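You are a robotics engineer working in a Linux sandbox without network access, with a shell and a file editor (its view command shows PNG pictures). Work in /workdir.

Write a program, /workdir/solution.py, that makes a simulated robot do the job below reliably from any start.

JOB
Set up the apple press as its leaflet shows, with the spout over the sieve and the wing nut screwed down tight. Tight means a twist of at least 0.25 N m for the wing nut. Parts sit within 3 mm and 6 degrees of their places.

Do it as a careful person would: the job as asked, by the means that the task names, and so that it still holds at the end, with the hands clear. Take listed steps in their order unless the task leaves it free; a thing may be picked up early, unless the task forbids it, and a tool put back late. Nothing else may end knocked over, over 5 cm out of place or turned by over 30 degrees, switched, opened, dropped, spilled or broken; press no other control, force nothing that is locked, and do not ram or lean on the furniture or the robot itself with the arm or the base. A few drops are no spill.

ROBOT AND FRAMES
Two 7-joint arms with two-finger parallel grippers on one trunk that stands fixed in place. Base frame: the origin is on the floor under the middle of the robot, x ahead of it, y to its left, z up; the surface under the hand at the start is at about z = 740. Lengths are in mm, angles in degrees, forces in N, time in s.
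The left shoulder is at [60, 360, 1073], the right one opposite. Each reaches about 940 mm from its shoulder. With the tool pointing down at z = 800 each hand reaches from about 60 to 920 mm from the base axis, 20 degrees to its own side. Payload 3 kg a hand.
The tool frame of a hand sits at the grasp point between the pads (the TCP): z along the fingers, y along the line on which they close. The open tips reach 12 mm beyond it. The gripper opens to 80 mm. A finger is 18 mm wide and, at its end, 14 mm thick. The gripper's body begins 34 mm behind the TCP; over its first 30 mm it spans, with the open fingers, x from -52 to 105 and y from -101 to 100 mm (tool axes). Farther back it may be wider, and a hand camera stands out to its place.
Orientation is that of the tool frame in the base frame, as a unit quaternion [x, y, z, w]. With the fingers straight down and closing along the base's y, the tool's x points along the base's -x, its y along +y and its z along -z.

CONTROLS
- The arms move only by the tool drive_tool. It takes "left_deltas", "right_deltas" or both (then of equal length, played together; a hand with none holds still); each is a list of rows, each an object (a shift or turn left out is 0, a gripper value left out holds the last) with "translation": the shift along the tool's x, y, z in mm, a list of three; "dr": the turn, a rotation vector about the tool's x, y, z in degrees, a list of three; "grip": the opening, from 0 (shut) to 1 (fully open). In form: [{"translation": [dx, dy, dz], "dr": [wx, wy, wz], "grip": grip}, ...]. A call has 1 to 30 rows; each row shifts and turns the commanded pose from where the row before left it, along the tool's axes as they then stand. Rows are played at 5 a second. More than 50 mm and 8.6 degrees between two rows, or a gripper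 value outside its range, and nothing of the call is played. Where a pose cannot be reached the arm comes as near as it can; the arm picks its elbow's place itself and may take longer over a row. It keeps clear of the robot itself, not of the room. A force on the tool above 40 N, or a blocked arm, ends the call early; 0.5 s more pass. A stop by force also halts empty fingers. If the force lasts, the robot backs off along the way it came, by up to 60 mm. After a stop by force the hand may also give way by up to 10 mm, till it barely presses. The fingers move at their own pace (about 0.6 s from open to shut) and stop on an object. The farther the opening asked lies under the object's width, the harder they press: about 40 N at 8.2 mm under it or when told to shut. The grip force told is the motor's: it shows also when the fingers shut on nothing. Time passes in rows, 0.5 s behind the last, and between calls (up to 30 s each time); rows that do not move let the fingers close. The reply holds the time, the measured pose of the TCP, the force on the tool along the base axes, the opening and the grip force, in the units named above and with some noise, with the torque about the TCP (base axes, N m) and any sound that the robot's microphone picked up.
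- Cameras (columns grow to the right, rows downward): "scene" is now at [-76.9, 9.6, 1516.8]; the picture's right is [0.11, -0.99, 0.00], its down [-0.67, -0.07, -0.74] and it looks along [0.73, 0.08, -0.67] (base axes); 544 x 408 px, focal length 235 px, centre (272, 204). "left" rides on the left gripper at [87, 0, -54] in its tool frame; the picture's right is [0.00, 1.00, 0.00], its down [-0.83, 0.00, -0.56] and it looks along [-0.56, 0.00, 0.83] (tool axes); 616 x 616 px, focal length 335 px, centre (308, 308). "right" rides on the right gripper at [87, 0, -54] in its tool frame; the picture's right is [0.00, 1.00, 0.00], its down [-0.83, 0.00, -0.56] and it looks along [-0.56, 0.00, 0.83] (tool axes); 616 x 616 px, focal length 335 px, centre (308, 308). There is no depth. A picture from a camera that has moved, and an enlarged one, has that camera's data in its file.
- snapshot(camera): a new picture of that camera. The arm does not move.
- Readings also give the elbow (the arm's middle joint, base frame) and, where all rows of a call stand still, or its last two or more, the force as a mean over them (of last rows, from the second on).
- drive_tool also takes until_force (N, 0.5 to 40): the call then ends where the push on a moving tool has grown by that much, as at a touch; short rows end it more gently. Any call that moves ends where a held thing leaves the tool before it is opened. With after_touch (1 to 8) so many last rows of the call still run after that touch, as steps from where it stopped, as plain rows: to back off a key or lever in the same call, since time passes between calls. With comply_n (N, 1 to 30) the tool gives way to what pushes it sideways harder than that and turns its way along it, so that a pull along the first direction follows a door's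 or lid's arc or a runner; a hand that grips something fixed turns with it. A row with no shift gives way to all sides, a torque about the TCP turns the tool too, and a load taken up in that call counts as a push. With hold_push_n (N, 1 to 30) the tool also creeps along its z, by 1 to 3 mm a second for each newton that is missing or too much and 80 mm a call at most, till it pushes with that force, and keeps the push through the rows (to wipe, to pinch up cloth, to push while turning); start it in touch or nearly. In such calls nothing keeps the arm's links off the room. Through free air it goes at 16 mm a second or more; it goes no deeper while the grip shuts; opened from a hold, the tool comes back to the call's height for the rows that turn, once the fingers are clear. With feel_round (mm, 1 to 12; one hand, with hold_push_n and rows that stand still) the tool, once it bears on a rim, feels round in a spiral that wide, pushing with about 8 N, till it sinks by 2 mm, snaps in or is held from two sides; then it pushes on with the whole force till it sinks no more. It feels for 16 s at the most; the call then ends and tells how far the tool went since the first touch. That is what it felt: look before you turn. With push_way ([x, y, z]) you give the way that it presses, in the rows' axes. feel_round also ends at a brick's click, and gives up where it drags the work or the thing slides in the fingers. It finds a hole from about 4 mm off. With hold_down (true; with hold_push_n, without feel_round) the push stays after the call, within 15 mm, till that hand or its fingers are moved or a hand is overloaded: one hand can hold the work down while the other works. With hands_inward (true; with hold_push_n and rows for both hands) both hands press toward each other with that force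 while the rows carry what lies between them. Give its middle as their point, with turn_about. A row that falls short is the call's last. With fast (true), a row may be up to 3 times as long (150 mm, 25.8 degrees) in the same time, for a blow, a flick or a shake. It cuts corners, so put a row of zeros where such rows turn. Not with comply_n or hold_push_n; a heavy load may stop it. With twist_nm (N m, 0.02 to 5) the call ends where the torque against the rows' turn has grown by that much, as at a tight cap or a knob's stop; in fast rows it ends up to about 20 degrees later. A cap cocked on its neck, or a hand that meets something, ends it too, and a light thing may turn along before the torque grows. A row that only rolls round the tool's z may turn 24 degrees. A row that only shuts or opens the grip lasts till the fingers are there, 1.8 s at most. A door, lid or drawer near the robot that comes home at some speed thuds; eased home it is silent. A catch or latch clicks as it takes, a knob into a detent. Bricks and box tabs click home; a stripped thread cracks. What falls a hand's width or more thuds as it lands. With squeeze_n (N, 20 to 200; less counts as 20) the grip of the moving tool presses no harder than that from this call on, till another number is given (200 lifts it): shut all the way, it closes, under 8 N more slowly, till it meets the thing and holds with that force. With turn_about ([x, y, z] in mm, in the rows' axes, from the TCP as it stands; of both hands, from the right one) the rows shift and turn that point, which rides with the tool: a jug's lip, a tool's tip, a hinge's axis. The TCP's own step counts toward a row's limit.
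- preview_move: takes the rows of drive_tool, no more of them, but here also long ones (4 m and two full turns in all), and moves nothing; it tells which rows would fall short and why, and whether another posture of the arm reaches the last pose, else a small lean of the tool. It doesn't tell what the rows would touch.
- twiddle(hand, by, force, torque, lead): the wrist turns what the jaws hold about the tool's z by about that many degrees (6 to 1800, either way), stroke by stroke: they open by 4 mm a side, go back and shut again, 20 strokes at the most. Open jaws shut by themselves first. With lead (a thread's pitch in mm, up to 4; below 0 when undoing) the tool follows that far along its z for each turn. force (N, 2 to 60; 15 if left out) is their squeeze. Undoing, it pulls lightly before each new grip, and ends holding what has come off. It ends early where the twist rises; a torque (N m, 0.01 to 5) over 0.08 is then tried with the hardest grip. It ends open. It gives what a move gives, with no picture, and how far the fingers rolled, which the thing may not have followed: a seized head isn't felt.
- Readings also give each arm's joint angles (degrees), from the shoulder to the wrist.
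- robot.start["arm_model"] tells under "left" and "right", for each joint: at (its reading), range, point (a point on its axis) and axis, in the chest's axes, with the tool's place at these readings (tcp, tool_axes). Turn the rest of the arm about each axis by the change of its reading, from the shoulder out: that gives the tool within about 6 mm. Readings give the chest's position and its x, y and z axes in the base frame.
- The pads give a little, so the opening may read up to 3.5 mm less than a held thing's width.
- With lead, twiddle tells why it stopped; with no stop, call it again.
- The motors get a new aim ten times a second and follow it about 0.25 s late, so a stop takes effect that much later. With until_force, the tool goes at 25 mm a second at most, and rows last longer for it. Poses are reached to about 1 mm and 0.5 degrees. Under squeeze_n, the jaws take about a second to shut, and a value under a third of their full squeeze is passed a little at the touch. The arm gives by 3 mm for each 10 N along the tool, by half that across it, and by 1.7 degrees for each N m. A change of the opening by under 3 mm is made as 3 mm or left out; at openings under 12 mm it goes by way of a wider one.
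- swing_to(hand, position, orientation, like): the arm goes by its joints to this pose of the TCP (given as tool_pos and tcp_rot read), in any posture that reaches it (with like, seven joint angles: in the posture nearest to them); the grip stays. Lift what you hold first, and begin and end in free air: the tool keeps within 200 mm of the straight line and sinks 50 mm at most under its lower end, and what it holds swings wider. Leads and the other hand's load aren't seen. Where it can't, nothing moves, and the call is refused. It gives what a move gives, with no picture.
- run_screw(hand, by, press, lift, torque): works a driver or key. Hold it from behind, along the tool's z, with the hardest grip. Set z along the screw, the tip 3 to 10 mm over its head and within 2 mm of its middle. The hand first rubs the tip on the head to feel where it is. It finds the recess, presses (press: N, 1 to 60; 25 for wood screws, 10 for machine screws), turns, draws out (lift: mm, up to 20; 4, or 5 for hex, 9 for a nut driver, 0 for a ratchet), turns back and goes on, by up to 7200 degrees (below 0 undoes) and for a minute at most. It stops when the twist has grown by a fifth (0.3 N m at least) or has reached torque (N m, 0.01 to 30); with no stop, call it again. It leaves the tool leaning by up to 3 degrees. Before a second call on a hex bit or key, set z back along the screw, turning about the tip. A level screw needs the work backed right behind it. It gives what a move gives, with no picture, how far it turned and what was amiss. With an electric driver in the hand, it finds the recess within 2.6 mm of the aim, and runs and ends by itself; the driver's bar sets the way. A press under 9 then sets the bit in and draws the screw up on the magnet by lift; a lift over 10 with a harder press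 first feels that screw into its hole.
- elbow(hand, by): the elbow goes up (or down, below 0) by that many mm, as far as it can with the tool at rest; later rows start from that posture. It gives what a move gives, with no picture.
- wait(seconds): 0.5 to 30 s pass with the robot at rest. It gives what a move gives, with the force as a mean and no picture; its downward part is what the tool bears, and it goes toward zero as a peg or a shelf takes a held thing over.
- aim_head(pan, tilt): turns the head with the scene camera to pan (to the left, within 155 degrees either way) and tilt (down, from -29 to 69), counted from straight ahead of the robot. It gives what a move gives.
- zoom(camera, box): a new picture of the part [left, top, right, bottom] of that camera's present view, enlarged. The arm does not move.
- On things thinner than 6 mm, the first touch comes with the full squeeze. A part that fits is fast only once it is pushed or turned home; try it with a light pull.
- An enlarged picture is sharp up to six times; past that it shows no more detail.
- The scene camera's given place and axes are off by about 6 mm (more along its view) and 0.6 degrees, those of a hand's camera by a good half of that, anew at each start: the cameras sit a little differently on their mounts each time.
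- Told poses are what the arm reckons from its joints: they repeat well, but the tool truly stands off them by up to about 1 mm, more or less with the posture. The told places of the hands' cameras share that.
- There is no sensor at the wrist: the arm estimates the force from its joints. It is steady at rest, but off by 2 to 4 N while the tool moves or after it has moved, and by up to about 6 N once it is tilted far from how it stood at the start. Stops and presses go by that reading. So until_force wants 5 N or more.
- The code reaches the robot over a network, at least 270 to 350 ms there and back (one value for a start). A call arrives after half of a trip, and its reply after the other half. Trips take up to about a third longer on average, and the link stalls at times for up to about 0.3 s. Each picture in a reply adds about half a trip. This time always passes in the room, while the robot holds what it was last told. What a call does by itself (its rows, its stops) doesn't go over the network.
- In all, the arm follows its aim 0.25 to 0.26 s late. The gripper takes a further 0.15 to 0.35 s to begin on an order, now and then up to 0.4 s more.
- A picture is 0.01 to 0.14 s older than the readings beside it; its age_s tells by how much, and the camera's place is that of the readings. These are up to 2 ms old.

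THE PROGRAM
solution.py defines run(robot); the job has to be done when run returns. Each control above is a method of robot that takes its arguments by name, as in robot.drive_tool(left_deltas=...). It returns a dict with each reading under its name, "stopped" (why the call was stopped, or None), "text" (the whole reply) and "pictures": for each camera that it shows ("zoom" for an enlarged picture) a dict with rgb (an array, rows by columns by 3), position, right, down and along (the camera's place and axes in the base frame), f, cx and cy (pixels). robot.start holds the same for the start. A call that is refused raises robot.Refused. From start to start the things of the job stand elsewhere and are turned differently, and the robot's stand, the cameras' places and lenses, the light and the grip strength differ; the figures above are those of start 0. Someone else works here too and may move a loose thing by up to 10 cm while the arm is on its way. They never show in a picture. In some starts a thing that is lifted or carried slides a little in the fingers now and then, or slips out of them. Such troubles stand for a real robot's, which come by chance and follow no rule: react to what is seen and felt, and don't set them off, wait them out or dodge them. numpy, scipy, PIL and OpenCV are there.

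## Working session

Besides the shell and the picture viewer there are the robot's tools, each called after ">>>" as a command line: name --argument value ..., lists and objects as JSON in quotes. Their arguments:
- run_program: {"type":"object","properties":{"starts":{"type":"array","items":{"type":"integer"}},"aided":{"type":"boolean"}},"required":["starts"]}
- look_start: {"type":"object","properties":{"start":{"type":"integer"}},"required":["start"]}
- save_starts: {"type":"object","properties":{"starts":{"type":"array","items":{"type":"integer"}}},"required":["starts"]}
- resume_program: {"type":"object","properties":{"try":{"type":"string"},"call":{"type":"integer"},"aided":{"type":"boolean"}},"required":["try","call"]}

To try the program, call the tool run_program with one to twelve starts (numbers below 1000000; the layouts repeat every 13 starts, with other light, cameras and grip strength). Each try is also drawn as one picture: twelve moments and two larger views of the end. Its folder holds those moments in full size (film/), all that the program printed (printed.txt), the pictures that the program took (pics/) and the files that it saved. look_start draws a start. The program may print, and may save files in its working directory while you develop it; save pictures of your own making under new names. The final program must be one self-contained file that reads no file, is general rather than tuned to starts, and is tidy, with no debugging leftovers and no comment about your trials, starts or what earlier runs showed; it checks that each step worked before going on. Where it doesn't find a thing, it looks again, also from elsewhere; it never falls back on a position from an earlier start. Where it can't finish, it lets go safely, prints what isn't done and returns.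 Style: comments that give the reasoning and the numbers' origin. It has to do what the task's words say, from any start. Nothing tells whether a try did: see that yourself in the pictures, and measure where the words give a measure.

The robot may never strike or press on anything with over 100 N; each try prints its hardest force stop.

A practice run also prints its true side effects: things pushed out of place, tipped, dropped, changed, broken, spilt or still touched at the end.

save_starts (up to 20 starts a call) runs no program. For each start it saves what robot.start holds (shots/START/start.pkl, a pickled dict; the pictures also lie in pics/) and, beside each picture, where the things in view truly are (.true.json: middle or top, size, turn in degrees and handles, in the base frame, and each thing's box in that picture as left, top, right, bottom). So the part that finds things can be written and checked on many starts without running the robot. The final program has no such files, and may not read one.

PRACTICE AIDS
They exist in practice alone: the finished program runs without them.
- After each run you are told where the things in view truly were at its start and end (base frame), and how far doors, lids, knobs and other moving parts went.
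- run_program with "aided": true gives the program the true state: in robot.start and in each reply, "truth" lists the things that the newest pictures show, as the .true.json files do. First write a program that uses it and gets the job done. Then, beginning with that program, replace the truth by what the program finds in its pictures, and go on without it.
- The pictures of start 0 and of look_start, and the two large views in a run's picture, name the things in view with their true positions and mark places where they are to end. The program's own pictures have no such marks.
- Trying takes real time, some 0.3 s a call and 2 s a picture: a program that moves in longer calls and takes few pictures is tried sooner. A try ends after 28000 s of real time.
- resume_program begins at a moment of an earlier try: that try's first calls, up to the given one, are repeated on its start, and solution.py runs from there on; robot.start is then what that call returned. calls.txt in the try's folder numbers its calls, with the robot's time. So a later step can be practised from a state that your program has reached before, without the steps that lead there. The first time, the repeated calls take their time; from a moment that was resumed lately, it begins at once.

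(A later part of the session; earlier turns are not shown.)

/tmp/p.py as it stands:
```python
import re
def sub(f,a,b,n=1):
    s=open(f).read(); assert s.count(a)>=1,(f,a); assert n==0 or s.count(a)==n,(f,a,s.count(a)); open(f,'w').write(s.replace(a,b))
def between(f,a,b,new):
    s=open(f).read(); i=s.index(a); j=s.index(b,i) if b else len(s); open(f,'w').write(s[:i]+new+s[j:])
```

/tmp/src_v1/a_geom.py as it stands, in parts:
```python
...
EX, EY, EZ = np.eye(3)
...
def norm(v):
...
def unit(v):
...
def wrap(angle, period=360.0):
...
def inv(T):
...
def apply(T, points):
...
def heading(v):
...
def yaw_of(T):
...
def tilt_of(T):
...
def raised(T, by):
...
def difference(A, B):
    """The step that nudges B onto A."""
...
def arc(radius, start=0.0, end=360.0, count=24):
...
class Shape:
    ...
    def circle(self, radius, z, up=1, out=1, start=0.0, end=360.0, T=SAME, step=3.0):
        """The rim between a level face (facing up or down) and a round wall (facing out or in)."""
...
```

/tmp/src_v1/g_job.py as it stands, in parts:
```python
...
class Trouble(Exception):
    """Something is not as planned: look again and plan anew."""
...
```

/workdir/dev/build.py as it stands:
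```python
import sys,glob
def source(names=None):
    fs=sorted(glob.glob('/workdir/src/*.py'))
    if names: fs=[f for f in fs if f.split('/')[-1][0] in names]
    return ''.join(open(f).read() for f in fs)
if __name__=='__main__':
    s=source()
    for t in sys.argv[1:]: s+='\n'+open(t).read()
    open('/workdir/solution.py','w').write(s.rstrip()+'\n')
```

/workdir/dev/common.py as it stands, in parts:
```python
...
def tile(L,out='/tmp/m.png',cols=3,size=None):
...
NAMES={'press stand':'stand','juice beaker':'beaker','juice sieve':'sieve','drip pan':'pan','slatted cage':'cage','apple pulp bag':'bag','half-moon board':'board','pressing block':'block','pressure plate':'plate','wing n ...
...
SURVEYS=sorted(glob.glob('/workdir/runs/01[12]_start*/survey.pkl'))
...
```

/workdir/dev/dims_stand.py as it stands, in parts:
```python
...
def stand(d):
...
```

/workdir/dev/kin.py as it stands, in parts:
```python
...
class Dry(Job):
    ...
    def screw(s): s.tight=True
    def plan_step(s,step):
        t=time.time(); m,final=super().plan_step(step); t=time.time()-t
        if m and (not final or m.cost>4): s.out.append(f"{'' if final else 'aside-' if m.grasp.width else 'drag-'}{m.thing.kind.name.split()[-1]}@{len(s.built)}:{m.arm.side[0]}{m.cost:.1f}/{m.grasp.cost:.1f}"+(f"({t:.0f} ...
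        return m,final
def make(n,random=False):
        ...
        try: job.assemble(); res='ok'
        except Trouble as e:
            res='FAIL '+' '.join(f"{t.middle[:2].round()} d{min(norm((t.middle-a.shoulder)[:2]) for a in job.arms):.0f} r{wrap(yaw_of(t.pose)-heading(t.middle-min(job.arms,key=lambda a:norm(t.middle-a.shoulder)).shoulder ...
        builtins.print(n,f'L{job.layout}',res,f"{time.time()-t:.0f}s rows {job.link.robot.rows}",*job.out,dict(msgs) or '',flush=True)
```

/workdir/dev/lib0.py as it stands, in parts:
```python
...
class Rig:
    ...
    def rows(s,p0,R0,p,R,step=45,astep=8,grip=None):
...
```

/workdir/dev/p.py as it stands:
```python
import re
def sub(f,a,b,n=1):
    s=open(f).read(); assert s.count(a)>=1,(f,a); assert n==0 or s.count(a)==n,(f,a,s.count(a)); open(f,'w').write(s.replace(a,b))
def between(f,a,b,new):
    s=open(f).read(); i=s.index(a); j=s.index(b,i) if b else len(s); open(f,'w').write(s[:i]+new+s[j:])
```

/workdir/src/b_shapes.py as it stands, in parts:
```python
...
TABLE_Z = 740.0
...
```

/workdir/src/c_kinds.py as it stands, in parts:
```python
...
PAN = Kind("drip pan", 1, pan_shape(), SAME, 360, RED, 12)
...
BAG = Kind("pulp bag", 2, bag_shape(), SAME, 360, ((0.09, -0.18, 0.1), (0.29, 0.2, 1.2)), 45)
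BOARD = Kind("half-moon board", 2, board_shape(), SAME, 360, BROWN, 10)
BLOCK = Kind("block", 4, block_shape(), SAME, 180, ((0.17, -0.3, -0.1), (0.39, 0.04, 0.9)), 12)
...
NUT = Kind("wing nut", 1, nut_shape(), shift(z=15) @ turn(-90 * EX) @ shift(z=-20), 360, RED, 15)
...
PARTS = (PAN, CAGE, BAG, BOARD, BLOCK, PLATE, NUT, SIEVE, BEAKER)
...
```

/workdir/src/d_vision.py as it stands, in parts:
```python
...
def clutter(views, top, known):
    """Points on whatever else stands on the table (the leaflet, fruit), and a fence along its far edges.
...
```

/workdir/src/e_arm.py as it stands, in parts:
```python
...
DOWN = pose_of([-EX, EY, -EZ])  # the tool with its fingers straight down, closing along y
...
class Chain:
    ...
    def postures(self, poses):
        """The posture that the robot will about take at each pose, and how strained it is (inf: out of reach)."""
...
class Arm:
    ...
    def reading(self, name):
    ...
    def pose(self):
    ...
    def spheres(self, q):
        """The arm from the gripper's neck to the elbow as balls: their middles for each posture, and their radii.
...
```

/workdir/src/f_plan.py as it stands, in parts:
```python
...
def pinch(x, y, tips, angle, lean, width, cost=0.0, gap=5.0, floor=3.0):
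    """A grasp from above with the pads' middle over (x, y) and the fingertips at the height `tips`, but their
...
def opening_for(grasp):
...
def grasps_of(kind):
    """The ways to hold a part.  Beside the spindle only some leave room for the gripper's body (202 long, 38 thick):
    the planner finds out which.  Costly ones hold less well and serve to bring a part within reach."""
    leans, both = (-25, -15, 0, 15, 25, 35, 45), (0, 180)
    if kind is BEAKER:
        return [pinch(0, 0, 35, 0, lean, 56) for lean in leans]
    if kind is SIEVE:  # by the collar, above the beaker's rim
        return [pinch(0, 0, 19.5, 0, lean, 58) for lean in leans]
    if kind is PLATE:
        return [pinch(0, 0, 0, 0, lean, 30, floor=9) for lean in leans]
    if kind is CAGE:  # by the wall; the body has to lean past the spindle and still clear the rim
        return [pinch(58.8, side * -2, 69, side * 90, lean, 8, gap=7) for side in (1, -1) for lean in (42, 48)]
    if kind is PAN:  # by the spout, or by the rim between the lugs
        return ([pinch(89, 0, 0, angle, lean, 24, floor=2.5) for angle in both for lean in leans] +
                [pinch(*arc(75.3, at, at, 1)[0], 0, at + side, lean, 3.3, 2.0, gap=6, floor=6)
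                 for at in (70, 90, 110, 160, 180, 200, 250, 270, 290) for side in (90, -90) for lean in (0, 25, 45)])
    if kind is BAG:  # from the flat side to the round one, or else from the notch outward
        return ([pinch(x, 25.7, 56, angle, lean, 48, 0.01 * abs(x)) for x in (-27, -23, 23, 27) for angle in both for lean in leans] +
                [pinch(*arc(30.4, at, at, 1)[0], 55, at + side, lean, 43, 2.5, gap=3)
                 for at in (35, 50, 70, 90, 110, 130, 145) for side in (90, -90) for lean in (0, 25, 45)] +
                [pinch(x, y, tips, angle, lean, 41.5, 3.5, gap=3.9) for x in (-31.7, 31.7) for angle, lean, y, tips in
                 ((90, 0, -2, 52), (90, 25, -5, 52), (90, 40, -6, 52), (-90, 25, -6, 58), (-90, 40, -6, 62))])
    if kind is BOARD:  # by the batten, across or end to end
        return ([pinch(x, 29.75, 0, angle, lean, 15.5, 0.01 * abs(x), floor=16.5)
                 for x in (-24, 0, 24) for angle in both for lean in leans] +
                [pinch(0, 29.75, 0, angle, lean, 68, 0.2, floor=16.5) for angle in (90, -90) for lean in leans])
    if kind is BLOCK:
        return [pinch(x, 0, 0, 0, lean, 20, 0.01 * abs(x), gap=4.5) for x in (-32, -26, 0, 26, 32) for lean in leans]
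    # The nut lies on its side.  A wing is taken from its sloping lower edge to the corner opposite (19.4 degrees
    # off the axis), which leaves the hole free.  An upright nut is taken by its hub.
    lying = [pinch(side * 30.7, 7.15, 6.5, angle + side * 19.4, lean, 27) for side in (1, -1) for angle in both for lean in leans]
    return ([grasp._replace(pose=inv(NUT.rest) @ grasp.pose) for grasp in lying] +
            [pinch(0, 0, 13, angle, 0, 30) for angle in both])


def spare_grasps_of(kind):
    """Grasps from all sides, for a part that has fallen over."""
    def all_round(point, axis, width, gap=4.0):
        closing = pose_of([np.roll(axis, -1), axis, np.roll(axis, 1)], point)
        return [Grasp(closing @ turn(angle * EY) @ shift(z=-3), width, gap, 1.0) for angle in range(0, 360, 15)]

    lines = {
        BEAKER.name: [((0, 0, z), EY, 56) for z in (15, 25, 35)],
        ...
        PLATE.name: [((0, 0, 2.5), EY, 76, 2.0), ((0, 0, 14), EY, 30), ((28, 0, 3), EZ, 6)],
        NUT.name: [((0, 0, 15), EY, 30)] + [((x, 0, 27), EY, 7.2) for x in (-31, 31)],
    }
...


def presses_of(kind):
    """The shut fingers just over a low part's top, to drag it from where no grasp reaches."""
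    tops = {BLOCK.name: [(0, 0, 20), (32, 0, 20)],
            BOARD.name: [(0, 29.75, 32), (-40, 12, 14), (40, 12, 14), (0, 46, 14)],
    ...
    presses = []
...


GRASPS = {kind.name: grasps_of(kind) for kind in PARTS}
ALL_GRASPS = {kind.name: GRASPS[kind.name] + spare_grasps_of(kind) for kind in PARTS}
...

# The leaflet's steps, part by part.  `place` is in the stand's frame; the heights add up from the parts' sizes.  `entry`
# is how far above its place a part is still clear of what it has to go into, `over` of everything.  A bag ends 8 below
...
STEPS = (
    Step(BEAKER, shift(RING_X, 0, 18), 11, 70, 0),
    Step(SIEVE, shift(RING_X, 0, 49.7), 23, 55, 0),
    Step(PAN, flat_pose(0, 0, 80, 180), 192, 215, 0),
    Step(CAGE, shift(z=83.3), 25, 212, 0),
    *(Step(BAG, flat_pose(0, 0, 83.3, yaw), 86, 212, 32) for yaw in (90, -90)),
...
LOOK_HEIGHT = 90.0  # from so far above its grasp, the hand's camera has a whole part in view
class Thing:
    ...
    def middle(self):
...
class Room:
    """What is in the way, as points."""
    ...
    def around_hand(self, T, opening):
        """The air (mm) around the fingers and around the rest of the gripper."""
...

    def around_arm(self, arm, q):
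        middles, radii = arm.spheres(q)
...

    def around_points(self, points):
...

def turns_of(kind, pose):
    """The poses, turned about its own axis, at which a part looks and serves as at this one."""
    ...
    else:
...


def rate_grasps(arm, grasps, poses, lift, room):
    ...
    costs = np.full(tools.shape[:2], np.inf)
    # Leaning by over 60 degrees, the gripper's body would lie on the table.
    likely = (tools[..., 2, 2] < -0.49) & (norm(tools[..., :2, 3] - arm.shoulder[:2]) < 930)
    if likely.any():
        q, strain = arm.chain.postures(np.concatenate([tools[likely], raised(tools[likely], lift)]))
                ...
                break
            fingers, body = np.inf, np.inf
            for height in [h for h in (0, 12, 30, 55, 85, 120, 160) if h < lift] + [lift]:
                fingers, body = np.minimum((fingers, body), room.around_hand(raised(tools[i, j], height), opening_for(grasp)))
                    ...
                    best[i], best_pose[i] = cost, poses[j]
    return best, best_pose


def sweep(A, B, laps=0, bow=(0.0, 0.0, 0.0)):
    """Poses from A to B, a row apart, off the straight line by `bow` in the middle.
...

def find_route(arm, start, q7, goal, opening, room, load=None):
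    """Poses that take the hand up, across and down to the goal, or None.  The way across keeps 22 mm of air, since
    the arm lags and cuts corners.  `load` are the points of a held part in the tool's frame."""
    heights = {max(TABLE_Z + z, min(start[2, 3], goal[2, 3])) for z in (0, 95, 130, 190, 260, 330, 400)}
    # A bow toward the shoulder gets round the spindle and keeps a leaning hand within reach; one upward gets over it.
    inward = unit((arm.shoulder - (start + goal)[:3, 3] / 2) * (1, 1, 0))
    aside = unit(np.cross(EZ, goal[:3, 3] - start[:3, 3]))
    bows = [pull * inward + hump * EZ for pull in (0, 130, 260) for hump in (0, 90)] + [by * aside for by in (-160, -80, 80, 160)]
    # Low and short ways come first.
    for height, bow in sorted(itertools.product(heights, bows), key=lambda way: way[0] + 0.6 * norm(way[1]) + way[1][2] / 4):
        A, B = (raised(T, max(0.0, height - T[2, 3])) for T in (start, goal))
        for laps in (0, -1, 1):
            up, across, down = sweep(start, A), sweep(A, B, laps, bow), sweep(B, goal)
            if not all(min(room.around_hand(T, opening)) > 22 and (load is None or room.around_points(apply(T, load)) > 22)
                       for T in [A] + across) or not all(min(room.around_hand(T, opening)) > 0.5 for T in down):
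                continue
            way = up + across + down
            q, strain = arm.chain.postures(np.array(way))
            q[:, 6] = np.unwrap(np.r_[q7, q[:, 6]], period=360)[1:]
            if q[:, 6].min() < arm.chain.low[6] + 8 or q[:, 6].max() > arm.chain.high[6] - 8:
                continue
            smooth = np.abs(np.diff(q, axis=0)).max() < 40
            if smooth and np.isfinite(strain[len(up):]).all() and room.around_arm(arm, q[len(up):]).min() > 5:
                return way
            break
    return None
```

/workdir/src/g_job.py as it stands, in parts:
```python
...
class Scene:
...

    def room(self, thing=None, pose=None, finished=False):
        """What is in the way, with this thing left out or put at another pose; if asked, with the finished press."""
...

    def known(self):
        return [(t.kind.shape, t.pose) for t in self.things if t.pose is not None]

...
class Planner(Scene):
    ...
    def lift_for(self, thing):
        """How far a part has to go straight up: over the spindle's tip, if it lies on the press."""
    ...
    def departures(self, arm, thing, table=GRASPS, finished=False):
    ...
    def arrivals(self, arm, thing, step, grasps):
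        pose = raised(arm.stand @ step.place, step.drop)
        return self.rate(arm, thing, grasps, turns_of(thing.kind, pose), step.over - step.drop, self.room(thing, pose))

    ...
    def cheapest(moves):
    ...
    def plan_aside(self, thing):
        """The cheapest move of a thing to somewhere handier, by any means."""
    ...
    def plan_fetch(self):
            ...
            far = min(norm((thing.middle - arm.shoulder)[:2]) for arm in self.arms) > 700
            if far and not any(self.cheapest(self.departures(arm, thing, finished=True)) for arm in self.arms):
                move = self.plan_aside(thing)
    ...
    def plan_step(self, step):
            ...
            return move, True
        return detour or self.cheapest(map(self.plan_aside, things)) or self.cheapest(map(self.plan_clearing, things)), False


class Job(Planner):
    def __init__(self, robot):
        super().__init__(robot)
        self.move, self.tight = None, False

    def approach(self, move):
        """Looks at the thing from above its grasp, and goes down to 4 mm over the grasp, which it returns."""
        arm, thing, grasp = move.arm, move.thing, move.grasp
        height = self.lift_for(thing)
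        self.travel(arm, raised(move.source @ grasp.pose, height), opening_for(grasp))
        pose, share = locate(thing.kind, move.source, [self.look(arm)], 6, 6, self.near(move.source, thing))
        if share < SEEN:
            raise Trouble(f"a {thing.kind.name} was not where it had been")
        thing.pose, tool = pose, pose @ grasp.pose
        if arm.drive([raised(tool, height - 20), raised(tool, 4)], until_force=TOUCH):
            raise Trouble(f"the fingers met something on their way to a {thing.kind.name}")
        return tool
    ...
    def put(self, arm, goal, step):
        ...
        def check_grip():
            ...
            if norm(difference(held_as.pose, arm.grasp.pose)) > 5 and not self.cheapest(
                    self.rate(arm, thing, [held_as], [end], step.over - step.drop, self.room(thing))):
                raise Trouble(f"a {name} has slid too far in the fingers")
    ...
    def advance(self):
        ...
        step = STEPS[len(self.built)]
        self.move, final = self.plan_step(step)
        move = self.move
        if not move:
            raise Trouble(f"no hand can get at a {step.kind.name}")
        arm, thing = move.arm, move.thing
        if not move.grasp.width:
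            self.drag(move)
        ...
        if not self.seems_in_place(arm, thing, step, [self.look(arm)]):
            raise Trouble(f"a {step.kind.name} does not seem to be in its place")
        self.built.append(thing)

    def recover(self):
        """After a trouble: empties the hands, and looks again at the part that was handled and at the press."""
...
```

```bash
cd /workdir; cat > /tmp/e.py <<'E'
exec(open('/workdir/dev/p.py').read())
f='/workdir/src/f_plan.py'
between(f,'                [pinch(*arc(30.4, at, at, 1)[0], 55','    if kind is BOARD:  # by the batten','''                [pinch(x, y, 54, 90, lean, 41.5, 3.0, gap=3.9)
                 for x in (-31.7, 31.7) for lean, y in ((15, -5), (28, -5.5), (42, -6))])
''')
sub(f,"  # from the flat side to the round one, or else from the notch outward","  # from the flat side to the round one, or else by a tip, with one finger in the notch")
f='/workdir/src/g_job.py'
sub(f,"step.over - step.drop, self.room(thing, pose))","step.over - step.drop, self.room(thing))")
between(f,'    def room(self','    def known','''    def room(self, without=None, finished=False):
        """What is in the way; if asked, with the finished press."""
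        poses = [(t.kind, t.pose) for t in self.things if t is not without and t.pose is not None]
        poses += [(step.kind, self.stand.pose @ step.place) for step in STEPS if finished]
        return Room(np.vstack([self.clutter] + [apply(T, kind.shape.skin) for kind, T in poses]))

''')
sub(f,"            if far and not any(","            if far and thing.kind is not PAN and not any(")
f='/workdir/src/f_plan.py'
between(f,'GRASPS = {kind.name','# The leaflet\'s steps','')
sub(f,'def turns_of(kind, pose):','''def clear_of(kind, grasps):
    """Those grasps with which the hand can come straight down on a resting part without touching it."""
    rest = raised(kind.rest, TABLE_Z)
    room = Room(apply(rest, kind.shape.skin))
    return [grasp for grasp in grasps if room.air_on_way(rest @ grasp.pose, opening_for(grasp), LOOK_HEIGHT)]


GRASPS = {kind.name: clear_of(kind, grasps_of(kind)) for kind in PARTS}
ALL_GRASPS = {kind.name: GRASPS[kind.name] + spare_grasps_of(kind) for kind in PARTS}
PRESSES = {kind.name: clear_of(kind, presses_of(kind)) for kind in PARTS}


def turns_of(kind, pose):''')
sub(f,'''    def around_arm(self''','''    def air_on_way(self, T, opening, lift):
        """The least air around the fingers and the gripper between T and `lift` above it, or None if it is too little."""
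        fingers, body = np.inf, np.inf
        for height in [h for h in (0, 12, 30, 55, 85, 120, 160) if h < lift] + [lift]:
            fingers, body = np.minimum((fingers, body), self.around_hand(raised(T, height), opening))
            if fingers < 0.8 or body < 3:
                return None
        return fingers, body

    def around_arm(self''')
between(f,'            fingers, body = np.inf, np.inf\n            for height','    return best, best_pose','''            air = room.air_on_way(tools[i, j], opening_for(grasp), lift)
            cost = costs[i, j] + max(0, 1 - air[0] / 3) ** 2 + 2 * max(0, 1 - air[1] / 16) ** 2 if air else np.inf
            if cost < best[i]:
                best[i], best_pose[i] = cost, poses[j]
''')
between(f,'    # The nut lies on its side.','def spare_grasps_of','''    # The nut lies on its side.  A wing is taken from its sloping lower edge to the corner opposite (19.4 degrees
    # off the axis), which leaves the hole free.
    lying = [pinch(side * 30.7, 7.15, 6.5, angle + side * 19.4, lean, 27) for side in (1, -1) for angle in both for lean in leans]
    return [grasp._replace(pose=inv(NUT.rest) @ grasp.pose) for grasp in lying]


''')
sub(f,'''    tops = {BLOCK.name''','''    tops = {BAG.name: [(-25, 15, 72), (25, 15, 72), (-25, 36, 72), (25, 36, 72)], BLOCK.name''') if 0 else None
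sub(f,"NUT.name: [((0, 0, 15), EY, 30)] +","NUT.name: [((0, 0, z), EY, 30) for z in (12, 22)] +")
E
python3 /tmp/e.py; cat > /tmp/t.py <<'E'
__name__='x'; exec(open('/workdir/dev/kin.py').read())
print({k:(len(v),len(PRESSES[k])) for k,v in GRASPS.items()},[g.cost for g in GRASPS['pulp bag']][-8:])
job=make(2); print(job.layout)
th=[t for t in job.things if t.kind is BAG and t.middle[0]>900][0]
arm=job.arms[0]
print([round(m.cost,1) for m in job.departures(arm,th)][-6:])
for g in GRASPS['pulp bag'][-6:]:
    T=th.pose@g.pose; q,s=arm.chain.postures(np.array([T,raised(T,90)])); print(T[:3,3],T[:3,2],q[0].round(),s,job.room().around_arm(arm,q),job.room().around_hand(T,49))
job=make(1)
th=[t for t in job.things if t.kind is BOARD and abs(t.middle[1]-91)<20][0]
m=job.plan_aside(th); arm=m.arm; print(m.cost,m.source@m.grasp.pose,m.goal@m.grasp.pose)
goal=raised(m.source@m.grasp.pose,90); room=job.room(); print(room.around_hand(goal,25),arm.chain.postures(np.array([raised(goal,h) for h in (0,50,100,150,200,300)])))
print(find_route(arm,arm.pose,arm.reading('joint angles')[6],goal,80,room) is None,[room.around_hand(raised(goal,h),80) for h in (0,50,100,150)])
E
python3 /tmp/t.py
```

```text
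{'drip pan': (64, 0), 'cage': (4, 0), 'pulp bag': (54, 0), 'half-moon board': (56, 140), 'block': (33, 192), 'pressure plate': (7, 0), 'wing nut': (26, 96), 'sieve': (7, 0), 'beaker': (7, 0)} [0.6102777777777779, 0.8325, 3.0625, 3.2177777777777776, 3.4899999999999998, 3.0625, 3.2177777777777776, 3.4899999999999998]
3
[np.float64(inf), np.float64(inf), np.float64(inf), np.float64(1.3), np.float64(1.1), np.float64(inf)]
[894.95 457.95 805.59] [ 0.26 -0.04 -0.97] [  -9.   72.    3.   46.    2.   47. -197.] [ inf 1.45] [ 96.55 134.88] (np.float64(1.4348837424816572), np.float64(29.421969176683547))
[893.83 458.11 804.6 ] [ 0.46 -0.07 -0.88] [ -12.   65.    7.   66.    5.   23. -203.] [inf inf] [ 66.68 147.93] (np.float64(2.9247154356779963), np.float64(30.918401165825742))
[892.75 458.26 802.92] [ 0.66 -0.09 -0.74] [ -19.   66.   18.   74.    7.    2. -212.] [inf inf] [ 33.86 114.79] (np.float64(3.7319815814975072), np.float64(32.912135042336516))
[886.13 395.17 805.59] [ 0.26 -0.04 -0.97] [  -4.   66.    3.   57.    1.   42. -192.] [1.   0.85] [ 97.84 131.53] (np.float64(1.4348837424816572), np.float64(29.421969176683547))
[885.01 395.33 804.6 ] [ 0.46 -0.07 -0.88] [  -7.   62.    6.   72.    3.   19. -196.] [1.07 1.03] [ 98.45 157.13] (np.float64(2.9247154356780527), np.float64(30.918401165825742))
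[883.92 395.48 802.92] [ 0.66 -0.09 -0.74] [ -13.   63.   14.   79.    3.   -2. -202.] [inf inf] [ 69.06 136.06] (np.float64(3.7319815814975072), np.float64(32.9121350423366))
3.4352608357395233 [[  0.17   0.97   0.17 797.08]
 [  0.69  -0.24   0.69  91.32]
 [  0.71   0.    -0.71 771.17]
 [  0.     0.     0.     1.  ]] [[  -0.61   -0.5    -0.61  611.43]
 [  -0.35    0.87   -0.35 -552.33]
 [   0.71    0.     -0.71  771.17]
 [   0.      0.      0.      1.  ]]
(np.float64(60.0), np.float64(10.859399716845216)) (array([[ 17.72,  67.57,  19.25,  55.47,  32.65,  34.54, 101.49],
       [ 17.92,  61.84,  17.72,  58.35,  33.34,  36.71, 103.65],
       [ 18.42,  57.19,  16.07,  59.22,  33.45,  39.74, 106.34],
       [ 19.08,  53.64,  14.44,  58.21,  33.  ,  43.51, 109.49],
       [ 19.82,  51.35,  12.9 ,  55.1 ,  32.06,  48.06, 113.03],
       [ 21.72,  54.33,  10.53,  35.94,  28.08,  62.  , 122.49]]), array([1.1 , 1.08, 1.23,  inf,  inf,  inf]))
True [(np.float64(40.81299605415158), np.float64(10.859399716845216)), (np.float64(40.80021491437801), np.float64(11.511866167578976)), (np.float64(40.88538158318541), np.float64(11.812728745302406)), (np.float64(41.067886691987326), np.float64(11.05156372917975))]
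```

```bash
cd /workdir; cat > /tmp/e.py <<'E'
exec(open('/workdir/dev/p.py').read())
f='/workdir/src/f_plan.py'
sub(f,"leans, both = (-25, -15, 0, 15, 25, 35, 45), (0, 180)","leans, both = (-40, -30, -15, 0, 15, 25, 35, 45), (0, 180)")
sub(f,'''                [pinch(x, y, 54, 90, lean, 41.5, 3.0, gap=3.9)
                 for x in (-31.7, 31.7) for lean, y in ((15, -5), (28, -5.5), (42, -6))])''','''                [pinch(x, y, 54, side * 90, side * lean, 41.5, 3.0, gap=3.9)
                 for x in (-31.7, 31.7) for side in (1, -1) for lean, y in ((15, -5), (28, -5.5), (42, -6))])''')
between(f,'def find_route(',None,'''def find_route(arm, start, q7, goal, opening, room, load=None):
    """Poses that take the hand up, across and down to the goal, or None.  `load` are the points of a held part in
    the tool's frame."""
    def air_at(T):
        return min(*room.around_hand(T, opening), np.inf if load is None else room.around_points(apply(T, load)))

    def roomy(T, ends):
        """The way across keeps 22 mm of air, since the arm lags and cuts corners; toward a tighter end, down to 8."""
        return air_at(T) > min(22, *(max(8, air - 1) + 0.15 * norm(difference(T, end) * (1, 1, 1, 2, 2, 2)) for end, air in ends))

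    heights = {max(TABLE_Z + z, min(start[2, 3], goal[2, 3])) for z in (0, 95, 130, 190, 260, 330, 400)}
    # A bow toward the shoulder gets round the spindle and keeps a leaning hand within reach; one upward gets over it.
    inward = unit((arm.shoulder - (start + goal)[:3, 3] / 2) * (1, 1, 0))
    aside = unit(np.cross(EZ, goal[:3, 3] - start[:3, 3]))
    bows = [pull * inward + hump * EZ for pull in (0, 130, 260) for hump in (0, 90)] + [by * aside for by in (-160, -80, 80, 160)]
    # Low and short ways come first.
    for height, bow in sorted(itertools.product(heights, bows), key=lambda way: way[0] + 0.6 * norm(way[1]) + way[1][2] / 4):
        A, B = (raised(T, max(0.0, height - T[2, 3])) for T in (start, goal))
        ends = [(T, air_at(T)) for T in (A, B)]
        for laps in (0, -1, 1) if min(air for _, air in ends) > 8 else ():
            up, across, down = sweep(start, A), sweep(A, B, laps, bow), sweep(B, goal)
            if not all(roomy(T, ends) for T in across) or not all(min(room.around_hand(T, opening)) > 0.5 for T in down):
                continue
            way = up + across + down
            q, strain = arm.chain.postures(np.array(way))
            q[:, 6] = np.unwrap(np.r_[q7, q[:, 6]], period=360)[1:]
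            if q[len(up):, 6].min() < arm.chain.low[6] + 6 or q[len(up):, 6].max() > arm.chain.high[6] - 6:
                continue
            smooth = np.abs(np.diff(q, axis=0)).max() < 40
            if smooth and np.isfinite(strain[len(up):]).all() and room.around_arm(arm, q[len(up):]).min() > 5:
                return way
            break
    return None
''')
f='/workdir/src/g_job.py'
sub(f,'''        return detour or self.cheapest(map(self.plan_aside, things)) or self.cheapest(map(self.plan_clearing, things)), False
''','''        return detour or self.cheapest(map(self.plan_aside, things)) or self.cheapest(map(self.plan_clearing, things)), False

    def plan(self, step):
        """Like plan_step, but with free ways to the part and on to its goal."""
        for _ in range(12):
            move, final = self.plan_step(step)
            if not move:
                break
            arm, thing, grasp = move.arm, move.thing, move.grasp
            start, opening = move.source @ grasp.pose, opening_for(grasp)
            end = raised(move.goal @ grasp.pose, step.over - step.drop if final else 45)
            load, q7 = apply(inv(grasp.pose), thing.kind.shape.skin[::4]), arm.chain.postures(start[None])[0][0, 6]
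            if (find_route(arm, arm.pose, arm.reading("joint angles")[6], raised(start, self.lift_for(thing)),
                           max(opening, arm.opening), self.room())
                    and (not grasp.width or find_route(arm, raised(start, 30), q7, end, opening, self.room(thing), load))):
                return move, final
            self.mishaps[arm, id(grasp)] += 8
        raise Trouble(f"no hand can get at a {step.kind.name}")
''')
sub(f,'''        self.move, final = self.plan_step(step)
        move = self.move
        if not move:
            raise Trouble(f"no hand can get at a {step.kind.name}")
        arm, thing = move.arm, move.thing
''','''        move, final = self.plan(step)
        self.move, arm, thing = move, move.arm, move.thing
''')
sub(f,'''in its place")
        self.built.append(thing)
''','''in its place")
        self.built.append(thing)
        self.mishaps.clear()
''')
f='/workdir/dev/kin.py'
sub(f,"def plan_step(s,step):","def plan(s,step):"); sub(f,"super().plan_step(step)","super().plan(step)")
sub(f,"*job.out,","*job.out[:9],")
sub(f,"        if m and (not final","        if len(s.out)>14: raise KeyboardInterrupt\n        if any(v>7 for v in s.mishaps.values()): s.out.append('noroute%d'%sum(v>7 for v in s.mishaps.values()))\n        if m and (not final")
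sub(f,"except Trouble as e:","except (Trouble,KeyboardInterrupt) as e:")
E
python3 /tmp/e.py; export OMP_NUM_THREADS=1; (timeout 500 python3 dev/kin.py 0 7 > /tmp/k1 2>&1 & timeout 500 python3 dev/kin.py 7 13 > /tmp/k2 2>&1; wait); cat /tmp/k1 /tmp/k2
```

```text
0 L0 FAIL [853. -28.] d860 r-55 46s rows 934 aside-pan@2:l0.9/0.1 aside-board@7:r2.2/0.5 drag-block@10:r2.8/0.5 {'11 no hand can get at a block.': 4}
1 L1 FAIL [ 700. -376.] d641 r61 81s rows 1305 aside-board@2:r3.4/0.8 aside-nut@13:r0.0/0.0 aside-nut@13:r0.0/0.0 aside-nut@13:r0.0/0.0 aside-nut@13:r0.0/0.0 aside-nut@13:r0.0/0.0 aside-nut@13:r0.0/0.0 aside-nut@13:r0.0/0.0 aside-nut@13:r0.0/0.0 
2 L3 FAIL [648. 480.] d600 r-72 64s rows 1229 aside-bag@5:l4.3/3.2 aside-nut@13:l0.0/0.0 aside-nut@13:l0.0/0.0 aside-nut@13:l0.0/0.0 aside-nut@13:l0.0/0.0 aside-nut@13:l0.0/0.0 aside-nut@13:l0.0/0.0 aside-nut@13:l0.0/0.0 aside-nut@13:l0.0/0.0 
3 L10 FAIL [ 484. -152.] d472 r-146 95s rows 1430 aside-pan@2:l0.8/0.1 aside-bag@5:l5.1/3.2 aside-nut@13:l0.0/0.0 aside-nut@13:l0.0/0.0 aside-nut@13:l0.0/0.0 aside-nut@13:l0.0/0.0 aside-nut@13:l0.0/0.0 aside-nut@13:l0.0/0.0 aside-nut@13:l0.0/0.0 
4 L12 FAIL [680. 272.] d626 r-22 71s rows 1269 aside-pan@2:l3.6/0.1 aside-nut@13:l0.0/0.0 aside-nut@13:l0.0/0.0 aside-nut@13:l0.0/0.0 aside-nut@13:l0.0/0.0 aside-nut@13:l0.0/0.0 aside-nut@13:l0.0/0.0 aside-nut@13:l0.0/0.0 aside-nut@13:l0.0/0.0 
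5 L2 FAIL [656. 428.] d600 r-67 64s rows 1206 aside-nut@13:l0.1/0.0 aside-nut@13:l0.0/0.0 aside-nut@13:l0.0/0.0 aside-nut@13:l0.0/0.0 aside-nut@13:l0.0/0.0 aside-nut@13:l0.0/0.0 aside-nut@13:l0.0/0.0 aside-nut@13:l0.0/0.0 aside-nut@13:l0.0/0.0 
6 L7 FAIL [823.  34.] d830 r29 32s rows 756 {'11 no hand can get at a block.': 4}
7 L9 FAIL [ 484. -124.] d485 r31 112s rows 1509 aside-board@7:r1.2/0.2 aside-nut@13:l0.1/0.0 aside-nut@13:l0.0/0.0 aside-nut@13:l0.0/0.0 aside-nut@13:l0.0/0.0 aside-nut@13:l0.0/0.0 aside-nut@13:l0.0/0.0 aside-nut@13:l0.0/0.0 aside-nut@13:l0.0/0.0 
8 L11 FAIL [540. 720.] d600 r113 62s rows 1322 aside-bag@5:l1.9/0.3 aside-nut@13:l0.1/0.0 aside-nut@13:l0.0/0.0 aside-nut@13:l0.0/0.0 aside-nut@13:l0.0/0.0 aside-nut@13:l0.0/0.0 aside-nut@13:l0.0/0.0 aside-nut@13:l0.0/0.0 aside-nut@13:l0.0/0.0 
9 L5 FAIL [716. 360.] d656 r-30 66s rows 1305 aside-cage@2:r1.1/0.5 aside-board@7:r2.1/0.5 aside-nut@13:l1.6/0.2 aside-nut@13:l0.0/0.0 aside-nut@13:l0.0/0.0 aside-nut@13:l0.0/0.0 aside-nut@13:l0.0/0.0 aside-nut@13:l0.0/0.0 aside-nut@13:l0.0/0.0 
10 L4 FAIL [815.  38.] d821 r-60 39s rows 699 {'11 no hand can get at a block.': 4}
11 L6 FAIL [790.  81.] d781 r-3 32s rows 638 {'11 no hand can get at a block.': 4}
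12 L8 FAIL [584. 652.] d600 r151 68s rows 1372 aside-pan@2:l3.4/2.0 aside-nut@13:l0.0/0.0 aside-nut@13:l0.0/0.0 aside-nut@13:l0.0/0.0 aside-nut@13:l0.0/0.0 aside-nut@13:l0.0/0.0 aside-nut@13:l0.0/0.0 aside-nut@13:l0.0/0.0 aside-nut@13:l0.0/0.0 
```

```bash
cd /workdir; cat > /tmp/e.py <<'E'
exec(open('/workdir/dev/p.py').read())
f='/workdir/src/f_plan.py'
sub(f,'''    # Leaning by over 60 degrees, the gripper's body would lie on the table.
    likely = (tools[..., 2, 2] < -0.49) & (norm(tools[..., :2, 3] - arm.shoulder[:2]) < 930)
''','''    # Low down and leaning by over 60 degrees, the gripper's body would lie on the table.
    likely = tools[..., 2, 2] < np.where(tools[..., 2, 3] < TABLE_Z + 150, -0.49, 0.3)
    likely &= norm(tools[..., :2, 3] - arm.shoulder[:2]) < 930
''')
E
python3 /tmp/e.py; cat > /tmp/t.py <<'E'
__name__='x'; exec(open('/workdir/dev/kin.py').read())
for n,at in ((0,(853,-28)),(6,(823,34)),(10,(815,38)),(11,(790,81))):
    job=make(n); th=min(job.things,key=lambda t:norm(t.middle[:2]-at)); print('L',job.layout,job.stand.pose[:2,3],th.middle,yaw_of(th.pose))
    keep=job.things
    for mode in ('all','bare','finished'):
        job.things=keep if mode=='all' else [job.stand,th]
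        out=[]
        for arm in job.arms:
            for T in (GRASPS,PRESSES):
                c=np.array([m.cost for m in job.departures(arm,th,T,mode=='finished')]); out.append(f"{np.isfinite(c).sum()}:{c.min():.1f}")
        m=job.plan_aside(th) if mode!='finished' else None
        print('  ',mode,out,m and (m.arm.side,m.grasp.width,round(m.cost,1),m.goal[:2,3]))
E
python3 /tmp/t.py
```

```text
L 0 [687.    27.52] [853. -28. 750.] -32.0
   all ['0:inf', '0:inf', '0:inf', '0:inf'] None
   bare ['0:inf', '0:inf', '0:inf', '2:3.5'] ('right', 0, np.float64(5.2), array([ 808.42, -171.22]))
   finished ['0:inf', '0:inf', '0:inf', '0:inf'] None
L 7 [636.    53.48] [823.  34. 750.] 6.000000000000001
   all ['0:inf', '0:inf', '0:inf', '0:inf'] None
   bare ['0:inf', '0:inf', '0:inf', '0:inf'] None
   finished ['0:inf', '0:inf', '0:inf', '0:inf'] None
L 4 [685.  90.] [815.  38. 750.] -83.0
   all ['0:inf', '0:inf', '0:inf', '0:inf'] None
   bare ['0:inf', '0:inf', '0:inf', '2:1.8'] ('right', 0, np.float64(3.4), array([ 783.28, -108.61]))
   finished ['0:inf', '0:inf', '0:inf', '0:inf'] None
L 6 [624.98 105.05] [790.  81. 750.] -24.000000000000004
   all ['0:inf', '0:inf', '0:inf', '0:inf'] None
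   bare ['0:inf', '0:inf', '0:inf', '0:inf'] None
   finished ['0:inf', '0:inf', '0:inf', '0:inf'] None
```

```bash
cd /workdir; cat > /tmp/t.py <<'E'
__name__='x'; exec(open('/workdir/dev/kin.py').read())
for n,at in ((0,(853,-28)),(6,(823,34)),(11,(790,81))):
    job=make(n); th=min(job.things,key=lambda t:norm(t.middle[:2]-at)); print('L',job.layout,job.stand.pose[:2,3],th.middle,yaw_of(th.pose))
    print([ (t.kind.name,t.middle.round()) for t in job.things if norm(t.middle-th.middle)<200]); c=job.clutter; c=c[norm(c[:,:2]-th.middle[:2])<170]; print('clutter',len(c),len(c) and (c.min(0),c.max(0)))
    job.things=[job.stand,th]; room=job.room()
    for arm in job.arms:
        rad=heading(th.middle-arm.shoulder); rows=[]
        for P in turns_of(BLOCK,th.pose):
            T=np.array([P@g.pose for g in PRESSES['block']])
            q,s=arm.chain.postures(T); q2,s2=arm.chain.postures(raised(T,90))
            for k in np.where(np.isfinite(s))[0]:
                m,r=arm.spheres(q[k:k+1]); d=room.tree.query(m[0])[0]-r; m,r=arm.spheres(q2[k:k+1]); d2=room.tree.query(m[0])[0]-r
                h=np.min([room.around_hand(raised(T[k],z),0) for z in (0,30,60,90)],0)
                rows.append((min(d.min(),d2.min(),h[1]),f"lean {tilt_of(T[k]@DOWN):.0f} dir {wrap(heading(T[k][:3,0])-rad):.0f} s={s[k]:.1f}/{s2[k]:.1f} q7={q[k,6]:.0f} arm {d.min():.0f}#{d.argmin()} {d2.min():.0f}#{d2.argmin()} hand {h[1]:.0f}"))
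        print(' ',arm.side,len(rows)); [print('    ',r[1]) for r in sorted(rows)[::-1][:4]]
E
python3 /tmp/t.py
```

```text
L 0 [687.    27.52] [853. -28. 750.] -32.0
[('cage', array([ 761., -158.,  780.])), ('block', array([853., -28., 750.])), ('block', array([ 921., -165.,  750.]))]
clutter 628 (array([ 936., -104.,  776.]), array([1020.,  112., 1052.]))
  left 19
     lean 32 dir -6 s=0.9/0.7 q7=-190 arm -15#5 -15#5 hand 0
     lean 44 dir -6 s=1.2/0.9 q7=-194 arm -18#4 -12#1 hand 0
     lean 44 dir 24 s=0.3/0.1 q7=-122 arm -20#1 -20#1 hand 0
     lean 44 dir -51 s=1.4/0.7 q7=94 arm -20#6 9#6 hand 0
  right 39
     lean 44 dir 5 s=1.9/1.1 q7=-197 arm 8#6 17#6 hand 12
     lean 32 dir -10 s=0.2/0.1 q7=-158 arm 8#4 17#6 hand 6
     lean 32 dir -10 s=0.5/0.1 q7=-162 arm 5#6 4#6 hand 14
     lean 32 dir -10 s=0.5/0.1 q7=-162 arm 5#6 4#6 hand 14
L 7 [636.    53.48] [823.  34. 750.] 6.000000000000001
[('cage', array([ 757., -142.,  780.])), ('block', array([823.,  34., 750.]))]
clutter 761 (array([ 900., -116.,  776.]), array([ 984.,  160., 1052.]))
  left 68
     lean 44 dir -46 s=0.6/0.5 q7=92 arm 14#6 30#6 hand 1
     lean 44 dir -46 s=0.6/0.5 q7=92 arm 14#6 30#6 hand 1
     lean 44 dir -76 s=0.9/0.3 q7=75 arm 51#7 71#0 hand 1
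     lean 44 dir 74 s=0.9/0.3 q7=-74 arm 4#5 9#5 hand 0
  right 40
     lean 32 dir -6 s=0.2/0.1 q7=-165 arm 3#6 2#6 hand 14
     lean 44 dir 54 s=0.6/0.4 q7=88 arm 50#6 66#6 hand 0
     lean 44 dir 9 s=1.4/inf q7=-197 arm 8#6 15#6 hand 0
     lean 44 dir 69 s=2.0/0.7 q7=83 arm 43#2 43#2 hand 0
L 6 [624.98 105.05] [790.  81. 750.] -24.000000000000004
[('cage', array([740., -86., 780.])), ('block', array([790.,  81., 750.]))]
clutter 678 (array([864., -56., 776.]), array([ 948.,  184., 1052.]))
  left 190
     lean 20 dir -123 s=0.7/0.4 q7=49 arm 10#7 34#1 hand 7
     lean 0 dir -138 s=0.4/0.2 q7=42 arm 5#7 15#4 hand 19
     lean 0 dir -138 s=0.4/0.2 q7=42 arm 5#7 15#4 hand 19
     lean 0 dir 177 s=0.3/0.1 q7=-3 arm 5#7 8#4 hand 4
  right 48
     lean 44 dir 5 s=1.5/0.9 q7=-195 arm 4#6 14#6 hand 6
     lean 32 dir -10 s=0.4/0.1 q7=-161 arm 4#6 2#6 hand 18
     lean 32 dir -10 s=0.4/0.1 q7=-161 arm 4#6 2#6 hand 18
     lean 44 dir 65 s=1.5/0.6 q7=85 arm 49#2 49#2 hand 0
```

```bash
cd /workdir; cat > /tmp/t.py <<'E'
__name__='x'; exec(open('/workdir/dev/kin.py').read())
L=[]
for n,at in ((6,(823,34)),(11,(790,81))):
    job=make(n); truth,log,start=pickle.load(open(SURVEYS[n],'rb'))
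    print([t for t in truth if 'leaflet' in t['name']])
    S=[e for e in log if e['tag'] in('survey','stand')]
    L+=[S[3]['pic']['rgb'][::-1,::-1]]
    im=np.zeros((616,616,3),np.uint8)
    f=lambda p:(int(308-(p[1]-at[1])*1.2),int(308-(p[0]-at[0])*1.2))
    for p in job.clutter[np.argsort(-job.clutter[:,2])]: cv2.circle(im,f(p),int(2+(p[2]-740)/80),(255,int((p[2]-740)*.8),0),-1)
    for t in job.things:
        for p in t.points: cv2.circle(im,f(p),1,(0,200,255),-1)
    L+=[S[10]['pic']['rgb'][::-1,::-1],im]
tile(L,cols=3,size=520)
E
python3 /tmp/t.py
```

```text
[]
[]
```

View /tmp/m.png

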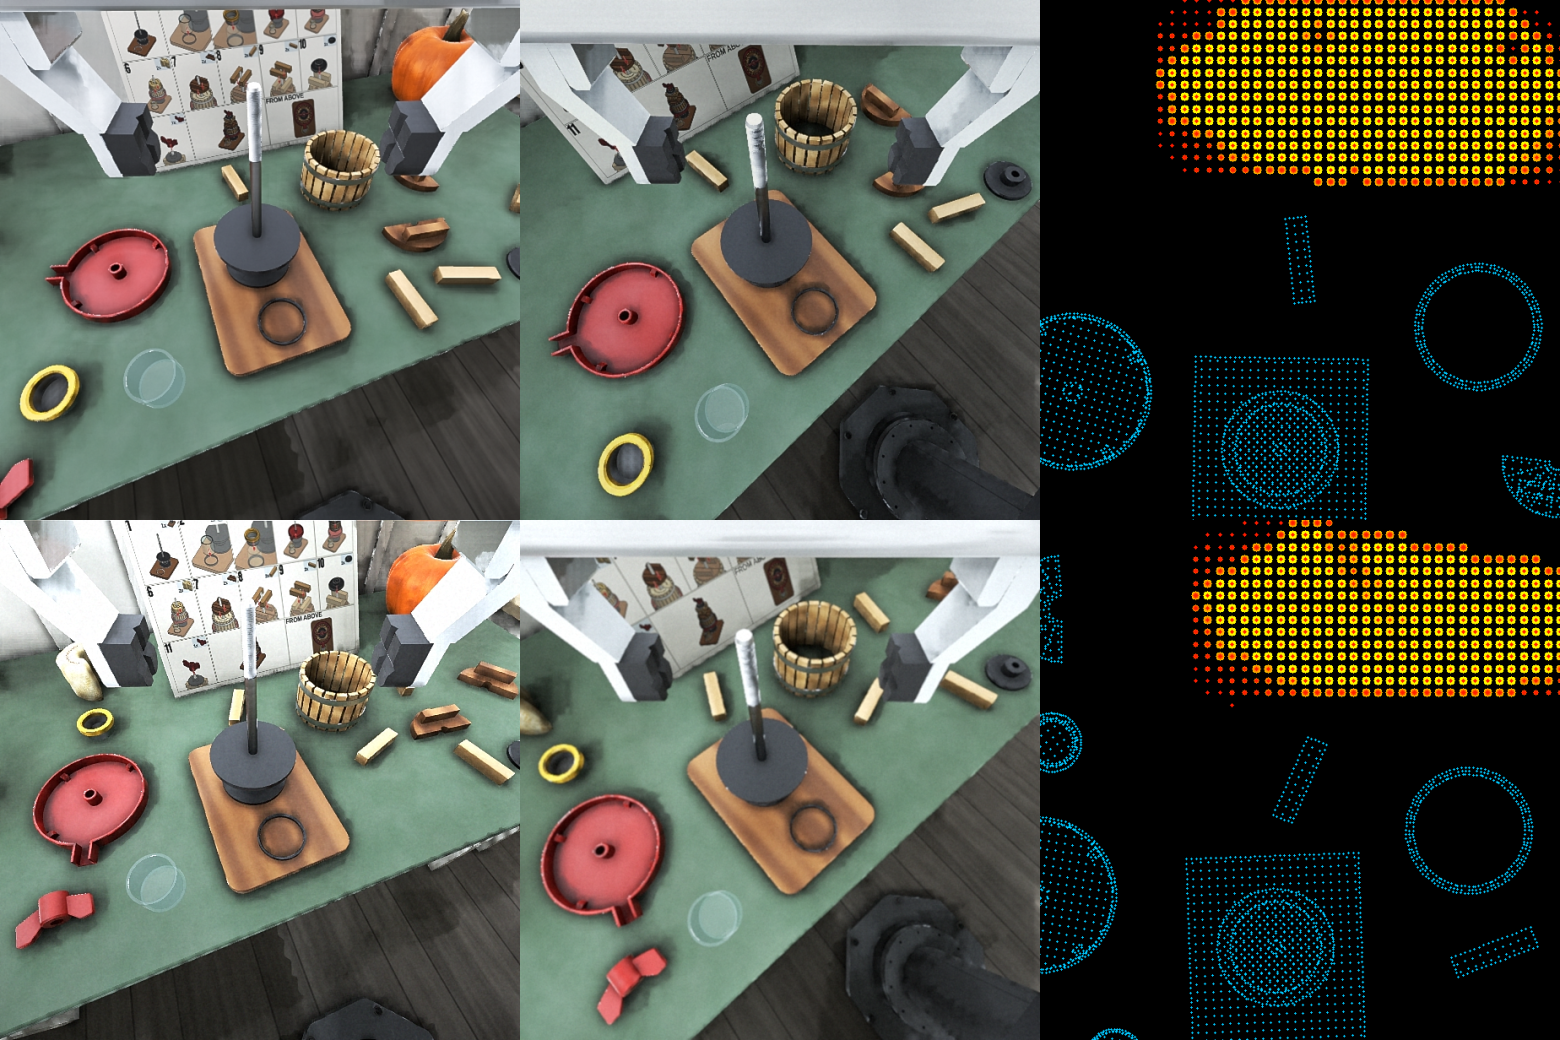

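```bash
cd /workdir; cat > /tmp/t.py <<'E'
exec(open('/workdir/dev/common.py').read())
seen=set()
for f in sorted(glob.glob('/workdir/shots/*/pics/*.true.json')):
    t=json.load(open(f)); t=t if isinstance(t,list) else t.get('things',t); s=int(f.split('/')[3])
    for x in t:
        if x['name'] not in NAMES and (s%13,x['name']) not in seen: seen.add((s%13,x['name'])); print(s,x,[ (y['centre'],y['yaw']) for y in t if y['name']=='press stand'])
E
python3 /tmp/t.py; python3 dev/mont.py 2 780 0 runs/021_start5/film/03*.png runs/021_start0/film/04*.png; ls runs/021_start5/film
```

```text
1 {'name': 'press leaflet', 'centre': [1000.0, 121.0, 873.0], 'size': [420.0, 193.0, 265.0], 'yaw': -88.0, 'tilt': 0, 'foot_top_z': [740.0, 1005.0], 'box': [106, 336, 443, 565]} [([580.0, 90.0, 873.0], -96.0)]
10 {'name': 'press leaflet', 'centre': [1007.0, -11.0, 873.0], 'size': [420.0, 193.0, 265.0], 'yaw': -91.0, 'tilt': 0, 'foot_top_z': [740.0, 1005.0], 'box': [13, 362, 375, 611]} [([577.0, 53.0, 873.0], -86.0)]
11 {'name': 'press leaflet', 'centre': [984.0, 102.0, 873.0], 'size': [420.0, 193.0, 265.0], 'yaw': -85.0, 'tilt': 0, 'foot_top_z': [740.0, 1005.0], 'box': [19, 352, 384, 610]} [([666.0, 90.0, 873.0], -90.0)]
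12 {'name': 'press leaflet', 'centre': [1001.0, -58.0, 873.0], 'size': [420.0, 193.0, 265.0], 'yaw': -90.0, 'tilt': 0, 'foot_top_z': [740.0, 1005.0], 'box': [0, 392, 301, 597]} [([641.0, -30.0, 873.0], 94.0)]
18 {'name': 'press leaflet', 'centre': [1064.0, 40.0, 873.0], 'size': [420.0, 193.0, 265.0], 'yaw': -90.0, 'tilt': 0, 'foot_top_z': [740.0, 1005.0], 'box': [37, 404, 374, 602]} [([648.0, 49.0, 873.0], -105.0)]
7 {'name': 'press leaflet', 'centre': [1003.0, -35.0, 873.0], 'size': [420.0, 193.0, 265.0], 'yaw': -92.0, 'tilt': 0, 'foot_top_z': [740.0, 1005.0], 'box': [0, 360, 298, 616]} [([606.0, 54.0, 873.0], -91.0)]
00_0s.png
01_40s.png
02_69s.png
03_112s.png
04_161s.png
05_230s.png
06_298s.png
07_428s.png
08_592s.png
09_776s.png
10_863s.png
11_981s.png
```

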